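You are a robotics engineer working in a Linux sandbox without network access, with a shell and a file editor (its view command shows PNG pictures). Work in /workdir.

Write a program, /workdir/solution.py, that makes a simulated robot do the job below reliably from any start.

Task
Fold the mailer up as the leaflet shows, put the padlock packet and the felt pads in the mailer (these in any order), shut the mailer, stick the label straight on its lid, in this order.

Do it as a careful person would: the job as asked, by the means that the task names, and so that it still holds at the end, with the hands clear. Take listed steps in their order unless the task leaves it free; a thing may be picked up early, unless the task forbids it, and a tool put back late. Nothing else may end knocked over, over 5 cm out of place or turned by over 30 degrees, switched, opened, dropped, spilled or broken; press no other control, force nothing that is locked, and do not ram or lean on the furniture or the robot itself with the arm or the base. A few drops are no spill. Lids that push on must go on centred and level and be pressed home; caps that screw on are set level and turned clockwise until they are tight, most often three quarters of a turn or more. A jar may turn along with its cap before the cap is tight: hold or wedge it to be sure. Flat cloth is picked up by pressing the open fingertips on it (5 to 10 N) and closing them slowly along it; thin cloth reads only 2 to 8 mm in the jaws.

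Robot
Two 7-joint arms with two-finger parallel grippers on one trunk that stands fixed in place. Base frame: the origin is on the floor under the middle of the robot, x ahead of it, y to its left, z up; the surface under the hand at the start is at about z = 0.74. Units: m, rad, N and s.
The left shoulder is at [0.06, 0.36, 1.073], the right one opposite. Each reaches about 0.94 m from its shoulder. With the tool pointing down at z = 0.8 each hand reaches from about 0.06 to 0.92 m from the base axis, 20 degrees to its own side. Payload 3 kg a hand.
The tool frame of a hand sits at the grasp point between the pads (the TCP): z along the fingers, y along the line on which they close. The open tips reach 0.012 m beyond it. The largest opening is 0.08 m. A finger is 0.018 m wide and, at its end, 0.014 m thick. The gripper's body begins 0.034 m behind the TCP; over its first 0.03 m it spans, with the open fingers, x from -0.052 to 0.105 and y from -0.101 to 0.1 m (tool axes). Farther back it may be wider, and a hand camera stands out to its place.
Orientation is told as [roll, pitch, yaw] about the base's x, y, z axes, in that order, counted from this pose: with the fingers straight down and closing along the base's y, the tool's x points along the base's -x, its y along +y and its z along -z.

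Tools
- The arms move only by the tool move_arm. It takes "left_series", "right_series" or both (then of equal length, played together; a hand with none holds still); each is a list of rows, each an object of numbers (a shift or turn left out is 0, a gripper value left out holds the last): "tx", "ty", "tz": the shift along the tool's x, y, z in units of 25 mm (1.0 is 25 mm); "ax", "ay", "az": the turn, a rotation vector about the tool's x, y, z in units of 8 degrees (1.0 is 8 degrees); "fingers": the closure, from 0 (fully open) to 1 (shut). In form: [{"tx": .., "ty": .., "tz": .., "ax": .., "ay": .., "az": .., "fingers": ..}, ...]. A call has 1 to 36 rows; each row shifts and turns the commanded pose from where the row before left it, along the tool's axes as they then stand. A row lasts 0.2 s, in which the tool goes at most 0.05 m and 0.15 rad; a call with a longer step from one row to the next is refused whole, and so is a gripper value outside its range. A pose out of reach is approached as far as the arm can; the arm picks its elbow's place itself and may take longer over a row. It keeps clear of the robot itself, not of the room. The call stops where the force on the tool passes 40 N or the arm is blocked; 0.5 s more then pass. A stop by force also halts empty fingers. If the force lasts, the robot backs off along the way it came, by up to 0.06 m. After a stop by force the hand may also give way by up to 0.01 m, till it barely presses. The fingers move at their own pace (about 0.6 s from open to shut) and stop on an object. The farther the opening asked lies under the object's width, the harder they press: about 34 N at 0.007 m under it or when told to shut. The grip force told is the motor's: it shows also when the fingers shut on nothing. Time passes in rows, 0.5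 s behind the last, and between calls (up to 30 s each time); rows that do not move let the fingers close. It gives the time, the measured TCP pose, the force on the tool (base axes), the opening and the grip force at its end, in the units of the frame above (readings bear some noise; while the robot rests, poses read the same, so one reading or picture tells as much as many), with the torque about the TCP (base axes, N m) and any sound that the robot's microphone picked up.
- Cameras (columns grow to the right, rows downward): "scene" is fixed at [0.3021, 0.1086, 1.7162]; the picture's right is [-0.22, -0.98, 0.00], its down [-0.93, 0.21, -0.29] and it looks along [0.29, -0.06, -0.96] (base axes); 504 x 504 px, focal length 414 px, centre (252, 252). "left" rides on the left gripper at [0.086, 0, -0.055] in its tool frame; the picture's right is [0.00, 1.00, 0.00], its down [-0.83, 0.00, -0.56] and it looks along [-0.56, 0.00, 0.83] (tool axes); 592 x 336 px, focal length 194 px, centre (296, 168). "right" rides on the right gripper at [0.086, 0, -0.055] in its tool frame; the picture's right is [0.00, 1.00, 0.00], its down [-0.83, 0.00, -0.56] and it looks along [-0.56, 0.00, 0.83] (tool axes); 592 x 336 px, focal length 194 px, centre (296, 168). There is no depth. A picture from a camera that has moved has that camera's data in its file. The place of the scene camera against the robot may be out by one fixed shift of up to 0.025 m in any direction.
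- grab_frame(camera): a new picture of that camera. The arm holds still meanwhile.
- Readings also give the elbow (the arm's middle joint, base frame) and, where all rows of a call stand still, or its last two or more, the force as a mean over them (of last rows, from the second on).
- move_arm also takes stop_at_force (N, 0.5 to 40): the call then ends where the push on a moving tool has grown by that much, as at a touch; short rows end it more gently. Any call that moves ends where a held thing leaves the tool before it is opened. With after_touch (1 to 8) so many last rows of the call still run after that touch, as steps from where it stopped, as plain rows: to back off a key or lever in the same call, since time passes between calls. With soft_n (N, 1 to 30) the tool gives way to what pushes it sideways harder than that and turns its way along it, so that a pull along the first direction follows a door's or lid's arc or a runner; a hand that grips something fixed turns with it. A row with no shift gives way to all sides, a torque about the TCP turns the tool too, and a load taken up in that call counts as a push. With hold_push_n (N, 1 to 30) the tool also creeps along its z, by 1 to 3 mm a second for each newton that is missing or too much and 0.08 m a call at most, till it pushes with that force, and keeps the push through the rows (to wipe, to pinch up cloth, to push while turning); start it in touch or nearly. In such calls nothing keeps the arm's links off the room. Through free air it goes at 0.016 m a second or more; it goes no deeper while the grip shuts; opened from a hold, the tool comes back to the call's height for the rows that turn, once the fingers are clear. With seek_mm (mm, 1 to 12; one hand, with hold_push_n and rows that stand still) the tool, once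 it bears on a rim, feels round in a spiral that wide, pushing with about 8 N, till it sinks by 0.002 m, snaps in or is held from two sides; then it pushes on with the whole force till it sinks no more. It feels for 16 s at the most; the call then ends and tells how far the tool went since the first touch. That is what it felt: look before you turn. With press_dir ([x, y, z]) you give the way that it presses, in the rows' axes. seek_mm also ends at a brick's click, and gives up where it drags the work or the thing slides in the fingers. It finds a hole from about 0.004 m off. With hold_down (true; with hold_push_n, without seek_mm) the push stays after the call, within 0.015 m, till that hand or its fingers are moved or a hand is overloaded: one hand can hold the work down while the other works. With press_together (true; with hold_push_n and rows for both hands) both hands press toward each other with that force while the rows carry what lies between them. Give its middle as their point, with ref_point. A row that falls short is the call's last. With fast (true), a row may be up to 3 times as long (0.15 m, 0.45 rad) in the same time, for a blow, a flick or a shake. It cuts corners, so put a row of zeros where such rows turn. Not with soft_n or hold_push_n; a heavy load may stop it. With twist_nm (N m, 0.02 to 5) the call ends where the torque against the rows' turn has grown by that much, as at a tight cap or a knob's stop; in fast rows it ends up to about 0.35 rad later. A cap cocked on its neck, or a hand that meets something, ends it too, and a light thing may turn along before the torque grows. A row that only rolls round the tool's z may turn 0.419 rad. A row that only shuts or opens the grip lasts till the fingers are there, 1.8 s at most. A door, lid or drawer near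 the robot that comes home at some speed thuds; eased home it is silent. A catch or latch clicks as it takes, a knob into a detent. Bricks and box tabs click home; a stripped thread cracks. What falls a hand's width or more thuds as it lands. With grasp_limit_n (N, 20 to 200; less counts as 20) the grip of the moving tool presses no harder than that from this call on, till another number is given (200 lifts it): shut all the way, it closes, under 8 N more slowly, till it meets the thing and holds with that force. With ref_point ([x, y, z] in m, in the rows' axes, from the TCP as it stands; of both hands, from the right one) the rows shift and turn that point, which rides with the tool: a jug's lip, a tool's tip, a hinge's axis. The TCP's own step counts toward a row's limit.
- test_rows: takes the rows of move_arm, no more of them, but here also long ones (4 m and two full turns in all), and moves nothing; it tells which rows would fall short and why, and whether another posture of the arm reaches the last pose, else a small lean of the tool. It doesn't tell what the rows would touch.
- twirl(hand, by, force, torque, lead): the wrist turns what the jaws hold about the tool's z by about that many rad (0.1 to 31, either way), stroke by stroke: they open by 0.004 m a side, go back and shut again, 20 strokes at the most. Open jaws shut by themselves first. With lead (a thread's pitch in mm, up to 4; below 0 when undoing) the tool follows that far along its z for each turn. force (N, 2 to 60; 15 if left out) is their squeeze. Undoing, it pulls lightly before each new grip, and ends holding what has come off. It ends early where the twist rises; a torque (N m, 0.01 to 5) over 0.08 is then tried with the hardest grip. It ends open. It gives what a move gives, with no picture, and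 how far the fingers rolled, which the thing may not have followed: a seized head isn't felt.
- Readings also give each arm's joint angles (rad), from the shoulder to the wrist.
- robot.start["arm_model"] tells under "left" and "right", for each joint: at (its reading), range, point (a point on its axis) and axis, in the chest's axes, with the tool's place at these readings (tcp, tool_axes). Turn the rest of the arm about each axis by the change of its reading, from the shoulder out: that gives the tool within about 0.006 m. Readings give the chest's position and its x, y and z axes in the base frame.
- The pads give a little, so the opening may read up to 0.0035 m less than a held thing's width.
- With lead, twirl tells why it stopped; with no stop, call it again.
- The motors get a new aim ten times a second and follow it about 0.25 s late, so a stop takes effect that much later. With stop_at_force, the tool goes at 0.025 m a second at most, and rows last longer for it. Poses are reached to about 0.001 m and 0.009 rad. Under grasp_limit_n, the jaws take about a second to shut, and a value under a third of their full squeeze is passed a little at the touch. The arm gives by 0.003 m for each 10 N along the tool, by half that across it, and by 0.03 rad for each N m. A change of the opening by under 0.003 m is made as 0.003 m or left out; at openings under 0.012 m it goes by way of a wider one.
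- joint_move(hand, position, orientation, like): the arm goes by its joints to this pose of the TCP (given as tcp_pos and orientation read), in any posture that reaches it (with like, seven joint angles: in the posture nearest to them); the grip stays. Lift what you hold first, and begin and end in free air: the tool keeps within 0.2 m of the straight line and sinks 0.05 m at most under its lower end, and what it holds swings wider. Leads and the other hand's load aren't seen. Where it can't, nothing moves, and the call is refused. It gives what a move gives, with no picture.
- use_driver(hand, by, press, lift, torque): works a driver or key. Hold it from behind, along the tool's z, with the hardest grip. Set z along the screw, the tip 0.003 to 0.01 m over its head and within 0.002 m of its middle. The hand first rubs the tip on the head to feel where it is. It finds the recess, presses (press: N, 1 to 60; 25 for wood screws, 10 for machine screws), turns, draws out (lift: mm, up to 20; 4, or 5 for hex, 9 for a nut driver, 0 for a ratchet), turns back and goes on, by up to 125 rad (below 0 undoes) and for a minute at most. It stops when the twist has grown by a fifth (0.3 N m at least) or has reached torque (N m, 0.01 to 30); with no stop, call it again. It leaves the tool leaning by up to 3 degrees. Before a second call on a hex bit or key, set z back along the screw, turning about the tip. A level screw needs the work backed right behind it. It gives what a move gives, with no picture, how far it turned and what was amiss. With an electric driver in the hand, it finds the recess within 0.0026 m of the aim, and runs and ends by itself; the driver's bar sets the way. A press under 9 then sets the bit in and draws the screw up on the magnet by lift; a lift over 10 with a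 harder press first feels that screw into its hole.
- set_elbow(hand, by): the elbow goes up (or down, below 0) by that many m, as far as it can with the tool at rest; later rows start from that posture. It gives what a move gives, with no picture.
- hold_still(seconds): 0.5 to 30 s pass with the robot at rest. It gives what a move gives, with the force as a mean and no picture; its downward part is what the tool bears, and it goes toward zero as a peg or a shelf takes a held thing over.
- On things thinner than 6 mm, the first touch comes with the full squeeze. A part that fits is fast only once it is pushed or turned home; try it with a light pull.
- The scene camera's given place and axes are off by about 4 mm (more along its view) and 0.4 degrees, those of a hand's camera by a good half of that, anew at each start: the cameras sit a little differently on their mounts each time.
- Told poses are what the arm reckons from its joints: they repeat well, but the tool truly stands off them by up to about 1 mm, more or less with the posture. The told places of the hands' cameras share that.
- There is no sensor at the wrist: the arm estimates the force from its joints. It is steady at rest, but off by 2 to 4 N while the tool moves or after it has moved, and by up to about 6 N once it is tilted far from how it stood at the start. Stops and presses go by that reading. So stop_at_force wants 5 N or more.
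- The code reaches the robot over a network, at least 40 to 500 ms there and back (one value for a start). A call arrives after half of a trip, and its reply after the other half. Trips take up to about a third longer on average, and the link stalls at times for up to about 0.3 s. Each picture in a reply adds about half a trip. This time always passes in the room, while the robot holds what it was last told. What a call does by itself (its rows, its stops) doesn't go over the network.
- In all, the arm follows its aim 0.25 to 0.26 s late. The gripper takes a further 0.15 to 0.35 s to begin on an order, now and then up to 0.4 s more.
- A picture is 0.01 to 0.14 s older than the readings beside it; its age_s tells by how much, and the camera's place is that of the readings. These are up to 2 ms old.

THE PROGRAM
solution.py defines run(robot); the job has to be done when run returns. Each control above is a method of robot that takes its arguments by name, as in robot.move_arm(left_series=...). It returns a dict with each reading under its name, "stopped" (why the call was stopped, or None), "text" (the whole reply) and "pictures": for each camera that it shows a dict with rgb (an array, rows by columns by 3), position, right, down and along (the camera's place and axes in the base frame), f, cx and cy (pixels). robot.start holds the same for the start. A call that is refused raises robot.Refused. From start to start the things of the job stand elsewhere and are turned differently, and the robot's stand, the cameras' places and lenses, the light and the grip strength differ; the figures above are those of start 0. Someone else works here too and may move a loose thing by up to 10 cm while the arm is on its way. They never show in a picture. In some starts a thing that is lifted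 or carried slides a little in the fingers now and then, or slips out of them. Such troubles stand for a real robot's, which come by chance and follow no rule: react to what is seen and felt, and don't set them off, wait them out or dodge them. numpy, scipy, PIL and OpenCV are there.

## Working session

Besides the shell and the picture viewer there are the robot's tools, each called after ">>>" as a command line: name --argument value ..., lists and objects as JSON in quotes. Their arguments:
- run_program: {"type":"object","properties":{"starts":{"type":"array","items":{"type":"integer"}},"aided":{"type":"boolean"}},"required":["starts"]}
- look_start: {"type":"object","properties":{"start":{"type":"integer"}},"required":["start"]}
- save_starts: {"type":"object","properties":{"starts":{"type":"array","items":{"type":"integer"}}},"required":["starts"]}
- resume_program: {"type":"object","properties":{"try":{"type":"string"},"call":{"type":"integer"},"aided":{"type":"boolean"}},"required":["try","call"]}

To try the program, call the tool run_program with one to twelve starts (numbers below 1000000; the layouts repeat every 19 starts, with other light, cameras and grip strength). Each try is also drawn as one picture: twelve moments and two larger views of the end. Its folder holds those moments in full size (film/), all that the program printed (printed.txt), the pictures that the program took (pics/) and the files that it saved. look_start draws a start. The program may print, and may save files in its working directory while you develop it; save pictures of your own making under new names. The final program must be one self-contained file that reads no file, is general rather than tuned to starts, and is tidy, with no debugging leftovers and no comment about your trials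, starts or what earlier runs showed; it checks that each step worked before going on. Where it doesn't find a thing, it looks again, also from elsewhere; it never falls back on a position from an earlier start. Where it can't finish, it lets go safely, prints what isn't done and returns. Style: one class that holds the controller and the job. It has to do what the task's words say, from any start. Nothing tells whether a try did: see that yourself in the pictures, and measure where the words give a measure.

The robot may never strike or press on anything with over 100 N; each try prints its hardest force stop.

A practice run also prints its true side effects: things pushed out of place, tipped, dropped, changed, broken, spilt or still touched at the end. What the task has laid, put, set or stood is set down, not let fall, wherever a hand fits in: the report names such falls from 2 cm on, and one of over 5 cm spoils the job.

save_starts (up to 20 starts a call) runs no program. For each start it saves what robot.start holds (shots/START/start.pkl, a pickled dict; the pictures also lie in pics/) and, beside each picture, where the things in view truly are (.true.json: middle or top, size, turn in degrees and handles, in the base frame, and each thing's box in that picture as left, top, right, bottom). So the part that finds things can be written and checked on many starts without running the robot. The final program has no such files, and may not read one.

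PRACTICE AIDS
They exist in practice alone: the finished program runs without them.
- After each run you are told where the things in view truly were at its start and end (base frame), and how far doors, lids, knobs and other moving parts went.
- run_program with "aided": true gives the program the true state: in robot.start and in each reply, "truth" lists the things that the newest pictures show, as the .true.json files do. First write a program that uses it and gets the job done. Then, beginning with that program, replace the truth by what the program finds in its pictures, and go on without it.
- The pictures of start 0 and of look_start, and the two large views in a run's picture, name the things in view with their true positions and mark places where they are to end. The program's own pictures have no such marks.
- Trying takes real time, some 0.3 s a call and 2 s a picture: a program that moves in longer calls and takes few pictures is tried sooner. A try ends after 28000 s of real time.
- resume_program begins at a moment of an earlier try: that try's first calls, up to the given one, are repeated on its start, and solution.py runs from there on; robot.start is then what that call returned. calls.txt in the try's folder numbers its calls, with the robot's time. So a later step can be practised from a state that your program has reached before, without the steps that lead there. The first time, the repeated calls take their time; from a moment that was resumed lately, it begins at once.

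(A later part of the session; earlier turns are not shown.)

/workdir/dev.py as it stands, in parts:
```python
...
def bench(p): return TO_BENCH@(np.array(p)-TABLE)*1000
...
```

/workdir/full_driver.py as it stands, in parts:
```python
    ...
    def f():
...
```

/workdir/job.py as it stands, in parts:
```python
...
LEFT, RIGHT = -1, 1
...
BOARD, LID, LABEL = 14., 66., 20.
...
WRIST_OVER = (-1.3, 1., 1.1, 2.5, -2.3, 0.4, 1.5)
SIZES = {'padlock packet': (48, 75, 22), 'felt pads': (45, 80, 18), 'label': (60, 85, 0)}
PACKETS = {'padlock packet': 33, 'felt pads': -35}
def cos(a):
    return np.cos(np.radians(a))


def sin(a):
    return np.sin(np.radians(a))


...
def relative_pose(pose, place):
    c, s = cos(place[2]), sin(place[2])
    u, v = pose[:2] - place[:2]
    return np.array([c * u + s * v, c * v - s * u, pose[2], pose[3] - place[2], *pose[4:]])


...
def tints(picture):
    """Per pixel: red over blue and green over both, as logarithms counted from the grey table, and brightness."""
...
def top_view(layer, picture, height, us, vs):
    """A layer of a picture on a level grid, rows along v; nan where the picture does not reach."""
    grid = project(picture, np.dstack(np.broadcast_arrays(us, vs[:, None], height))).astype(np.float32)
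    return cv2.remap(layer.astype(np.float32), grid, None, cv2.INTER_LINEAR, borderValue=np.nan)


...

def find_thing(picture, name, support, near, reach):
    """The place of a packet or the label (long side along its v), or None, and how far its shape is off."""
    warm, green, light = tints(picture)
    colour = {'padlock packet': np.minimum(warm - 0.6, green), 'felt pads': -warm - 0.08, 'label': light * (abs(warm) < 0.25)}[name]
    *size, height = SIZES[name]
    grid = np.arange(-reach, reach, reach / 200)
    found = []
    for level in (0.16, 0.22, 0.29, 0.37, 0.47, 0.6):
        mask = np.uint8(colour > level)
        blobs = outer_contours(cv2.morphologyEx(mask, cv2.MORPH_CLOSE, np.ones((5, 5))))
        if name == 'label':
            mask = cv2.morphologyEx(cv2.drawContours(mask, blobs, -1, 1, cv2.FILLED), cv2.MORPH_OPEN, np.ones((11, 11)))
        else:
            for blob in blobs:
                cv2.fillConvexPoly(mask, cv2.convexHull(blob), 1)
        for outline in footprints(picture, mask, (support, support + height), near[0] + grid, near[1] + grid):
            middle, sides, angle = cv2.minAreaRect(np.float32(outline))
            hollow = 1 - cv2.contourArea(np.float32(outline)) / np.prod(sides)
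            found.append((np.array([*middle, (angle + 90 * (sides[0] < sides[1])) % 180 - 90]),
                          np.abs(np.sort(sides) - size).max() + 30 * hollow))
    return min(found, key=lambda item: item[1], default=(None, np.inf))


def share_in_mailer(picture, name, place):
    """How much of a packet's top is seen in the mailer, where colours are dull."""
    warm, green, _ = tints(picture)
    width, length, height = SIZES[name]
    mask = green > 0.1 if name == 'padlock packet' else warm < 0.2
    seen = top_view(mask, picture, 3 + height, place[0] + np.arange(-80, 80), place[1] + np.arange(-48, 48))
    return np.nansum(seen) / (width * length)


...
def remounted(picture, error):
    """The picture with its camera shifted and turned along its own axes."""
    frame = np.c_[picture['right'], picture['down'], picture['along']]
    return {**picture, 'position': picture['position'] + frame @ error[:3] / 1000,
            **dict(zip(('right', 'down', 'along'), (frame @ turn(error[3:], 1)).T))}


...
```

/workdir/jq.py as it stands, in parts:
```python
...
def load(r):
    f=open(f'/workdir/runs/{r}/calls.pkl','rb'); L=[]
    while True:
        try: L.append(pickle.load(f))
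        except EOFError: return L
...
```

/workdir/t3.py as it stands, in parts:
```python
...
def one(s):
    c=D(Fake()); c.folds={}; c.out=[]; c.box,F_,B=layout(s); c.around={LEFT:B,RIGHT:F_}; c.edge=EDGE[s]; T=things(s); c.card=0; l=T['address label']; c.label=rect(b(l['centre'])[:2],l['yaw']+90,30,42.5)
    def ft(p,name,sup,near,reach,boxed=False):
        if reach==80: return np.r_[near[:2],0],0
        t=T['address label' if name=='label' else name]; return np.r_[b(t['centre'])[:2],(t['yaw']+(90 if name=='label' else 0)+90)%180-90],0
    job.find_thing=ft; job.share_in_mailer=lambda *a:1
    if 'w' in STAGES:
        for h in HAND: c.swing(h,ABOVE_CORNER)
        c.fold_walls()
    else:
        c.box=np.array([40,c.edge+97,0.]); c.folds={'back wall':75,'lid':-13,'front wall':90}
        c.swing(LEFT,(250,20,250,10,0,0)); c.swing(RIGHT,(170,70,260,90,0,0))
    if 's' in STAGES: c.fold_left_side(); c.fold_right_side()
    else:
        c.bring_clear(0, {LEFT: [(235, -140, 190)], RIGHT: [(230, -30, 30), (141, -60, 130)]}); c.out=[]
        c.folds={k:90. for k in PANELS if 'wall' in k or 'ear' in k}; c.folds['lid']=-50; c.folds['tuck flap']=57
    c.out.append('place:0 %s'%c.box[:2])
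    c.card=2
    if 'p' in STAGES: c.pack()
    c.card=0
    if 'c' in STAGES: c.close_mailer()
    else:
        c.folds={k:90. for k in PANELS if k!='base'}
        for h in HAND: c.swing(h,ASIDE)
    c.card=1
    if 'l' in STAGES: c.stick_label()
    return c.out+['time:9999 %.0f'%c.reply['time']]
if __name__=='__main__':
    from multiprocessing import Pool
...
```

View /workdir/v/a.png

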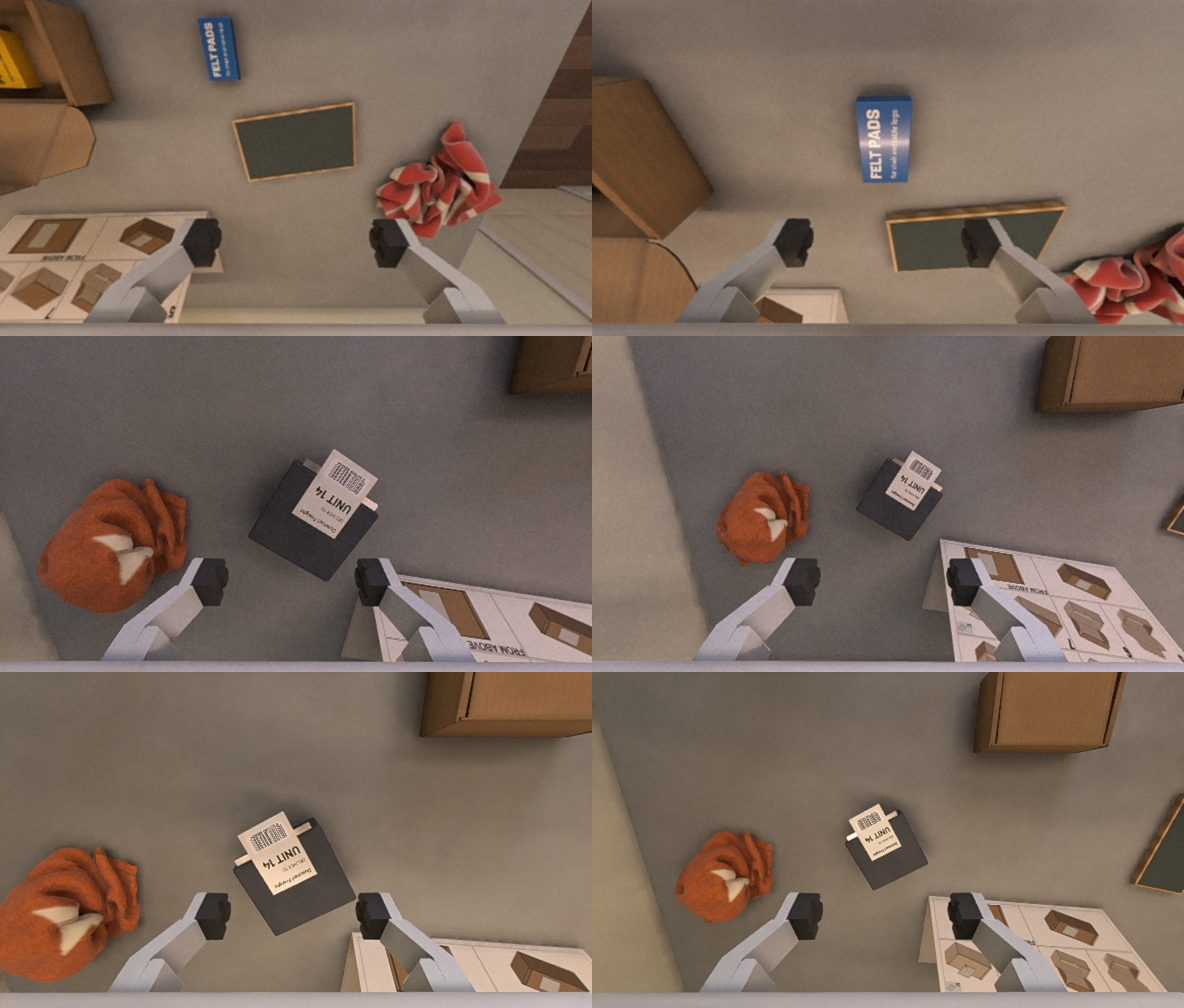

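```bash
cd /workdir && cat > t21.py <<'E'
"""find_thing on all stored pictures whose hand is near the thing"""
import sys,pickle,glob,os,numpy as np
from dev import *
from multiprocessing import Pool
def cases(f):
    p=pickle.load(open(f,'rb')); out=[]
    side=LEFT if '_left_' in f else RIGHT
    if p['box'] is None or 'scene' in f: return out
    h,g=p['hands'][side]; p=remounted(p,p['mount'][side]) if False else p
    for n,tn in (('label','address label'),('padlock packet',)*2,('felt pads',)*2):
        t=p['truth'].get(tn)
        if t is None or (n=='label')!=(side==RIGHT): continue
        c=bench(t['centre']); d=np.linalg.norm(c[:2]-h[:2]); H=SIZES[n][2]
        if d>(90 if n=='label' else 200 if h[2]>250 else 45) or h[2]>345 or abs(h[5])>5 or t['tilt']>8 or (n!='label' and np.linalg.norm(c[:2]-p['box'][:2])<100 and c[2]<30): continue
        if n!='label' and (p['folds'].get('right inner wall',0)!=90): continue
        if n=='label' and p['folds'].get('lid',0)!=90: continue
        sup=c[2]-H/2
        if n=='label': sup=75 if c[2]>70 else LID-2
        pl,off=find_thing(p,n,sup,h,250 if h[2]>250 and n!='label' else 150 if sup<40 or n=='label' else 80)
        e=relative_pose(np.r_[pl[:2],0,pl[2],0,0],np.r_[c[:2],t['yaw']+(90 if n=='label' else 0)]) if pl is not None else np.full(6,99)
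        out.append((n[:3]+('-high' if h[2]>250 else '')+('-held' if n!='label' and g<52 and h[2]<200 else '')+('-lid' if n=='label' and sup<70 else ''),f[5:].replace('_start',':').split('_')[0],off,e[0],e[1],(e[3]+45)%90-45))
    return out
if __name__=='__main__':
    F=[f for r in sorted(glob.glob('runs/04[5-9]_*')+glob.glob('runs/05[03-9]_*')+glob.glob('runs/06*')) for f in sorted(glob.glob(r+'/p*_*.pkl'))]
    with Pool(2) as P: R=sum(P.map(cases,F,20),[])
    for k in sorted({r[0] for r in R}):
        Q=[r for r in R if r[0]==k]; A=np.array([r[2:] for r in Q],float)
        print(k,len(Q),'off med %.1f'%np.median(A[:,0]),'|e| med',np.median(abs(A[:,1:]),0).round(1),'worst:',' '.join('%s(%.0f|%.0f %.0f %.0f)'%r[1:] for r in sorted(Q,key=lambda r:-max(r[2]/3,*map(abs,r[3:])))[:6]))
E
export OMP_NUM_THREADS=1 OPENBLAS_NUM_THREADS=1; time python3 t21.py; python3 - <<'E'
import pickle,glob,sys
sys.path.insert(0,'/workdir')
from dev import *
for r in sorted(glob.glob('/workdir/runs/04[89]_*')+glob.glob('/workdir/runs/053_*')):
    F=sorted(glob.glob(r+'/p*_right_L11[0-9][0-9].pkl')+glob.glob(r+'/p*_right_L10[0-9][0-9].pkl')); F=[f for f in F if int(f.split('/p')[-1][:2])>30]
    if not F: continue
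    p=pickle.load(open(F[0],'rb')); c=bench(p['truth']['address label']['centre']); w,g,l=tints(p)
    v=[top_view(x,p,75,c[0]+np.arange(-20,20),c[1]+np.arange(-20,20)) for x in (w,l)]; m=v[1]>np.percentile(v[1],60)
    print(r[-10:],'warm %.2f light %.2f'%(np.median(v[0][m]),np.median(v[1][m])),end=' | ')
E
```

```text
fel 24 off med 4.0 |e| med [1.  3.4 0.3] worst: 053:25/p49(35|-1 28 0) 053:25/p45(36|-1 28 0) 053:25/p47(35|-1 27 1) 053:25/p55(35|-1 27 0) 053:25/p53(35|-1 27 -0) 053:25/p51(36|-1 27 1)
fel-held 40 off med 3.0 |e| med [1.3 1.9 0. ] worst: 048:12/p36(12|1 9 -1) 048:12/p38(12|0 9 0) 049:1/p37(8|2 6 0) 049:1/p39(8|3 6 0) 053:36/p43(7|-1 5 0) 053:25/p39(3|-0 5 -0)
fel-high 50 off med 5.3 |e| med [1.9 2.  0.4] worst: 049:1/p27(21|16 -6 -25) 049:1/p33(22|17 -7 -25) 048:14/p33(5|0 4 1) 053:25/p30(9|-2 4 -1) 048:9/p33(5|-3 -4 0) 048:14/p27(5|0 4 0)
lab 9 off med 9.5 |e| med [1.5 0.8 0.3] worst: 053:35/p51(10|-5 -1 -0) 053:36/p56(12|5 1 2) 053:26/p52(12|-1 1 0) 053:36/p55(11|3 -1 0) 053:26/p51(9|-0 1 -0) 053:37/p51(9|-2 1 -0)
lab-high 4 off med 14.4 |e| med [2.9 0.7 0.4] worst: 053:36/p58(17|5 -2 -9) 053:36/p57(15|4 -1 -0) 053:26/p53(14|-2 0 -1) 053:26/p54(13|-1 0 -0)
lab-lid 25 off med 2.4 |e| med [1.5 1.2 0.4] worst: 048:9/p53(2|-2 -4 0) 048:9/p55(3|-3 -4 -1) 049:3/p55(1|-3 -0 -0) 049:3/p53(2|-3 -0 -1) 049:2/p53(4|-0 3 -1) 053:35/p57(2|-3 1 0)
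pad 25 off med 4.1 |e| med [1.1 1.1 0.3] worst: 053:35/p28(4|4 3 -1) 048:9/p28(4|-2 -4 -0) 053:36/p32(5|-0 4 0) 053:36/p30(4|-1 4 1) 048:15/p28(5|4 -0 0) 053:25/p31(3|-2 4 -0)
pad-held 43 off med 3.4 |e| med [1.1 1.7 0. ] worst: 048:12/p30(8|1 8 1) 048:12/p32(8|1 8 0) 053:36/p33(8|-1 6 0) 048:9/p29(2|0 -6 0) 048:9/p31(2|0 -6 0) 053:25/p32(5|-0 5 0)
pad-high 25 off med 5.9 |e| med [1.8 1.1 0.8] worst: 053:29/p27(16|9 -24 33) 053:25/p27(24|-2 -19 1) 048:15/p27(6|6 0 0) 053:30/p27(8|-5 -1 -0) 048:9/p27(4|-5 -4 0) 053:36/p29(9|-3 -1 4)
48_start12 warm -0.02 light 0.72 | 48_start14 warm 0.02 light 0.54 | 48_start15 warm -0.08 light 0.68 | 048_start8 warm nan light nan | 048_start9 warm 0.01 light 0.50 | 049_start1 warm 0.04 light 0.60 | 049_start2 warm -0.03 light 0.54 | 049_start3 warm 0.02 light 0.63 | 049_start4 warm -0.00 light 0.65 | 53_start26 warm 0.04 light 0.57 | 53_start29 warm 0.03 light 0.67 | 53_start30 warm 0.03 light 0.57 | 53_start32 warm 0.05 light 0.59 | 53_start35 warm 0.01 light 0.65 | 53_start36 warm 0.03 light 0.58 | 53_start37 warm 0.04 light 0.66 | 
real	0m20.056s
user	0m24.584s
sys	0m11.698s
numpy/_core/fromnumeric.py:3860: RuntimeWarning: Mean of empty slice.
  return _methods._mean(a, axis=axis, dtype=dtype,
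numpy/_core/_methods.py:144: RuntimeWarning: invalid value encountered in divide
  ret = ret.dtype.type(ret / rcount)
```

```bash
cd /workdir && python3 - <<'E'
import pickle,glob,sys
sys.path.insert(0,'/workdir')
from dev import *
A=[]
for r,n in (('053_start26',51),('053_start36',55),('053_start36',58),('053_start35',51),('053_start37',51)):
    p=pickle.load(open(glob.glob('runs/%s/p%d_*.pkl'%(r,n))[0],'rb')); t=p['truth']['address label']; c=bench(t['centre']); g=np.arange(-75,75,.5)
    im=np.dstack([top_view(p['rgb'][...,k],p,75,c[0]+g,c[1]+g) for k in range(3)]).astype(np.uint8).copy()
    y=t['yaw']+90; Q=np.array([(30,42.5),(-30,42.5),(-30,-42.5),(30,-42.5)])@np.array([[cos(y),sin(y)],[-sin(y),cos(y)]])
    cv2.polylines(im,[np.int32((Q+75)*2)],True,(0,255,0)); A.append(im[::-1]); print(t['size'],c.round(1))
Image.fromarray(np.hstack(A)).save('v/a.png')
E
```

```text
[0.06, 0.085, 0.0] [362. 627.  75.]
[0.06, 0.085, 0.0] [293. 656.  75.]
[0.06, 0.085, 0.0] [293. 656.  75.]
[0.06, 0.085, 0.0] [362. 557.  75.]
[0.06, 0.085, 0.0] [342. 572.  75.]
```

View /workdir/v/a.png

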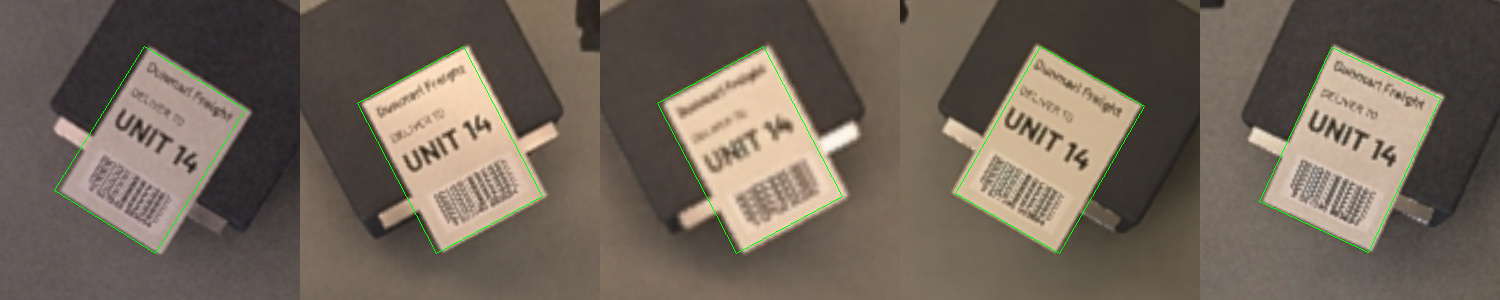

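```bash
cd /workdir && cp job.py job_old8.py && python3 - <<'E'
s=open('job.py').read()
i=s.index('def find_thing'); j=s.index('def share_in_mailer')
s=s[:i]+'''def match_thing(picture, name, support, near, reach):
    """The place where the outline of a packet or the label (long side along its v) stands out best, and by how much."""
    warm, green, light = tints(picture)
    colour = np.clip({'padlock packet': np.minimum(warm - 0.6, green), 'felt pads': -warm - 0.08,
                      'label': light + 0.1 - np.maximum(warm - 0.2, 0)}[name], 0, 0.7)
    *size, height = SIZES[name]
    grid = np.arange(-reach - 60, reach + 60, 2.)
    seen = np.nan_to_num(np.minimum(*(top_view(colour, picture, level, near[0] + grid, near[1] + grid)
                                      for level in (support, support + height))))
    corners = np.array([(1, 1), (-1, 1), (-1, -1), (1, -1)])
    square = np.linspace(corners, np.roll(corners, 1, axis=0), 24)[2:-2]
    bands = np.array([square * (np.divide(size, 2) + offset) / 2 for offset in (-4.5, -2, 2, 4.5)])

    def turned(yaw):
        return bands @ [[sin(yaw), cos(yaw)], [cos(yaw), -sin(yaw)]]

    def contrasts(guess):
        values = map_coordinates(seen, np.moveaxis(turned(guess[2]) + guess[:2], -1, 0), order=1)
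        return (values[:2] - values[2:]).mean(axis=(0, 1))

    peaks = []
    for yaw in range(-90, 90, 6):
        stamp = np.zeros((61, 61), np.float32)
        np.add.at(stamp, tuple(np.moveaxis(np.int32(turned(yaw) + 30.5), -1, 0)), np.array([1, 1, -1, -1])[:, None, None])
        _, peak, _, (column, row) = cv2.minMaxLoc(cv2.matchTemplate(seen, stamp, cv2.TM_CCORR))
        peaks.append((peak, row + 30, column + 30, yaw))
    start = np.array(max(peaks)[1:], float)
    best = minimize(lambda guess: -np.sqrt(np.maximum(contrasts(guess), 0)).sum(), start, method='Nelder-Mead',
                    options={'initial_simplex': start + np.r_[[np.zeros(3)], np.diag([1, 1, 3])]}).x
    return np.r_[near[:2] + grid[0] + 2 * best[1::-1], best[2]], np.sort(contrasts(best))[:2].mean()


def find_thing(picture, name, support, near, reach):
    """The place of a packet or the label within reach of a point, or None."""
    place, contrast = match_thing(picture, name, support, np.asarray(near), reach)
    return place if contrast > 0.1 else None


'''+s[j:]
open('job.py','w').write(s)
s=open('t21.py').read()
s=s.replace("pl,off=find_thing(p,n,sup,h,250 if h[2]>250 and n!='label' else 150 if sup<40 or n=='label' else 80)","""pl,off=match_thing(p,n,sup,h,250 if h[2]>250 and n!='label' else 150 if sup<40 or n=='label' else 80); off*=100
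        neg=max(match_thing(p,n,sup,c[:2]+d,120)[1] for d in ((230,0),(-230,0),(0,230),(0,-230)))*100""").replace("(e[3]+45)%90-45))","(e[3]+90)%180-90,neg))").replace("f[5:].replace('_start',':').split('_')[0]","f[6:].replace('_start',':').split('_')[0]")
i=s.index("        print(k,len(Q)")
s=s[:i]+"""        print(k,len(Q),'score min/med',np.sort(A[:,0])[:3].round(),np.median(A[:,0]).round(),'neg',np.sort(A[:,4])[-3:].round(),'|e| med',np.median(abs(A[:,1:4]),0).round(1),'worst:',' '.join('%s(%.0f|%.0f %.0f %.0f)'%r[1:6] for r in sorted(Q,key=lambda r:-max(map(abs,r[3:6])))[:4]))
"""
open('t21.py','w').write(s)
E
export OMP_NUM_THREADS=1 OPENBLAS_NUM_THREADS=1; time python3 t21.py
```

```text
fel 24 score min/med [27. 29. 29.] 44.0 neg [1. 1. 3.] |e| med [0.8 2.7 0.5] worst: 53:25/p38(52|-1 4 -0) 48:15/p34(51|4 0 1) 53:35/p35(48|3 4 -0) 48:9/p34(37|-0 -3 -0)
fel-held 40 score min/med [14. 16. 26.] 44.0 neg [2. 2. 3.] |e| med [1.4 1.8 0. ] worst: 49:1/p37(27|2 5 -0) 49:1/p39(26|2 5 -0) 48:9/p35(45|-1 -4 -1) 48:9/p37(44|-1 -4 -1)
fel-high 50 score min/med [ 3.  3. 19.] 36.0 neg [1. 1. 1.] |e| med [1.9 1.8 0.4] worst: 48:9/p27(28|-5 -4 -0) 48:9/p33(27|-5 -4 0) 53:25/p37(19|-2 4 -1) 53:25/p27(20|-2 4 -1)
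lab 9 score min/med [56. 57. 57.] 58.0 neg [6. 6. 6.] |e| med [1.9 0.9 0.2] worst: 53:26/p52(57|3 1 0) 53:26/p51(56|3 1 0) 53:32/p51(60|1 2 -0) 53:35/p51(57|-2 -1 0)
lab-high 4 score min/med [57. 57. 58.] 58.0 neg [4. 6. 8.] |e| med [2.4 0.8 0.5] worst: 53:26/p54(57|3 1 0) 53:26/p53(57|2 1 -1) 53:36/p57(59|2 -1 1) 53:36/p58(58|2 -1 0)
lab-lid 25 score min/med [36. 37. 47.] 60.0 neg [16. 17. 19.] |e| med [1.2 1.3 0.3] worst: 48:9/p53(60|-4 -4 -0) 48:9/p55(64|-4 -3 -0) 53:29/p58(59|4 -0 -1) 49:2/p53(37|1 4 -1)
pad 25 score min/med [19. 20. 29.] 45.0 neg [0. 0. 0.] |e| med [0.9 1.1 0.6] worst: 48:9/p28(41|-1 -4 -1) 53:36/p32(32|0 4 0) 48:15/p28(47|3 0 0) 53:36/p30(35|-0 3 1)
pad-held 43 score min/med [ 7. 14. 19.] 37.0 neg [0. 0. 0.] |e| med [1.8 2.  0. ] worst: 48:12/p30(19|1 7 8) 48:12/p32(19|1 7 7) 48:9/p31(50|-0 -6 -0) 48:9/p29(49|-0 -6 -0)
pad-high 25 score min/med [-2. 10. 12.] 39.0 neg [0. 0. 1.] |e| med [1.5 1.5 0.7] worst: 53:36/p29(-2|1 -3 6) 48:15/p27(33|5 0 -1) 53:30/p27(34|-4 -3 1) 48:9/p27(54|-4 -3 -0)
real	0m18.741s
user	0m34.322s
sys	0m1.586s
```

```bash
cd /workdir && sed -i 's/key=lambda r:-max(map(abs,r\[3:6\])))\[:4\]/key=lambda r:r[2] if os.environ.get("LOW") else -max(map(abs,r[3:6])))[:4]/' t21.py && LOW=1 python3 t21.py | grep -E "high|held" | sed 's/.*worst//' ; python3 - <<'E'
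import glob
from PIL import Image
import numpy as np
F=[glob.glob('/workdir/runs/%s/p%d_*.png'%x)[0] for x in (('049_start1',27),('053_start36',29),('053_start36',33),('053_start29',27))]
A=[np.array(Image.open(f)) for f in F]
Image.fromarray(np.vstack([np.hstack(A[i:i+2]) for i in range(0,4,2)])).save('/workdir/v/a.png')
E
```

```text
: 48:12/p38(14|-1 3 -1) 48:12/p36(16|0 3 -1) 49:1/p39(26|2 5 -0) 53:36/p43(26|-2 4 0)
: 49:1/p27(3|1 1 -3) 49:1/p33(3|1 1 -3) 53:25/p30(19|-2 4 -0) 53:25/p37(19|-2 4 -1)
: 53:26/p53(57|2 1 -1) 53:26/p54(57|3 1 0) 53:36/p58(58|2 -1 0) 53:36/p57(59|2 -1 1)
: 53:36/p33(7|0 4 3) 53:37/p29(14|2 -2 -1) 48:12/p32(19|1 7 7) 48:12/p30(19|1 7 8)
: 53:36/p29(-2|1 -3 6) 53:29/p27(10|0 -2 4) 53:25/p27(12|-1 3 -3) 53:35/p27(16|-1 3 -1)
```

View /workdir/v/a.png

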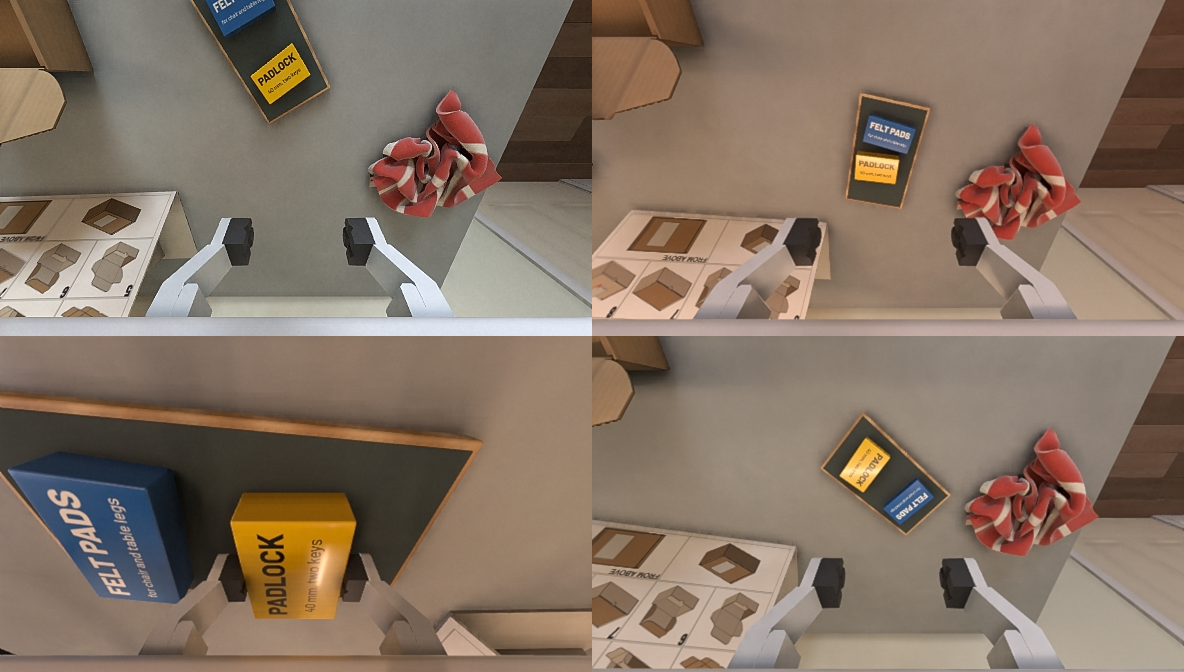

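```bash
cd /workdir && export OMP_NUM_THREADS=1 OPENBLAS_NUM_THREADS=1; for k in 3 4; do sed -i -E "s/np.sort\(contrasts\(best\)\)\[:[0-9]\]/np.sort(contrasts(best))[:$k]/" job.py; python3 t21.py | sed 's/|e|.*//'; done
```

```text
fel 24 score min/med [30. 30. 31.] 51.0 neg [2. 2. 6.] 
fel-held 40 score min/med [23. 23. 34.] 50.0 neg [3. 4. 4.] 
fel-high 50 score min/med [19. 21. 22.] 40.0 neg [1. 1. 1.] 
lab 9 score min/med [58. 58. 59.] 60.0 neg [14. 14. 16.] 
lab-high 4 score min/med [58. 58. 61.] 60.0 neg [ 9. 14. 16.] 
lab-lid 25 score min/med [39. 39. 48.] 62.0 neg [24. 26. 26.] 
pad 25 score min/med [26. 29. 35.] 48.0 neg [0. 0. 0.] 
pad-held 43 score min/med [19. 22. 22.] 41.0 neg [0. 0. 0.] 
pad-high 25 score min/med [ 4. 11. 18.] 41.0 neg [0. 1. 1.] 
fel 24 score min/med [39. 39. 39.] 55.0 neg [3. 4. 9.] 
fel-held 40 score min/med [34. 34. 39.] 54.0 neg [6. 7. 8.] 
fel-high 50 score min/med [26. 26. 29.] 42.0 neg [3. 3. 3.] 
lab 9 score min/med [59. 59. 61.] 62.0 neg [24. 24. 26.] 
lab-high 4 score min/med [59. 59. 62.] 61.0 neg [17. 22. 25.] 
lab-lid 25 score min/med [44. 44. 49.] 63.0 neg [31. 32. 32.] 
pad 25 score min/med [30. 36. 43.] 51.0 neg [1. 1. 2.] 
pad-held 43 score min/med [24. 25. 27.] 44.0 neg [0. 0. 1.] 
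pad-high 25 score min/med [ 9. 16. 22.] 44.0 neg [1. 1. 2.] 
```

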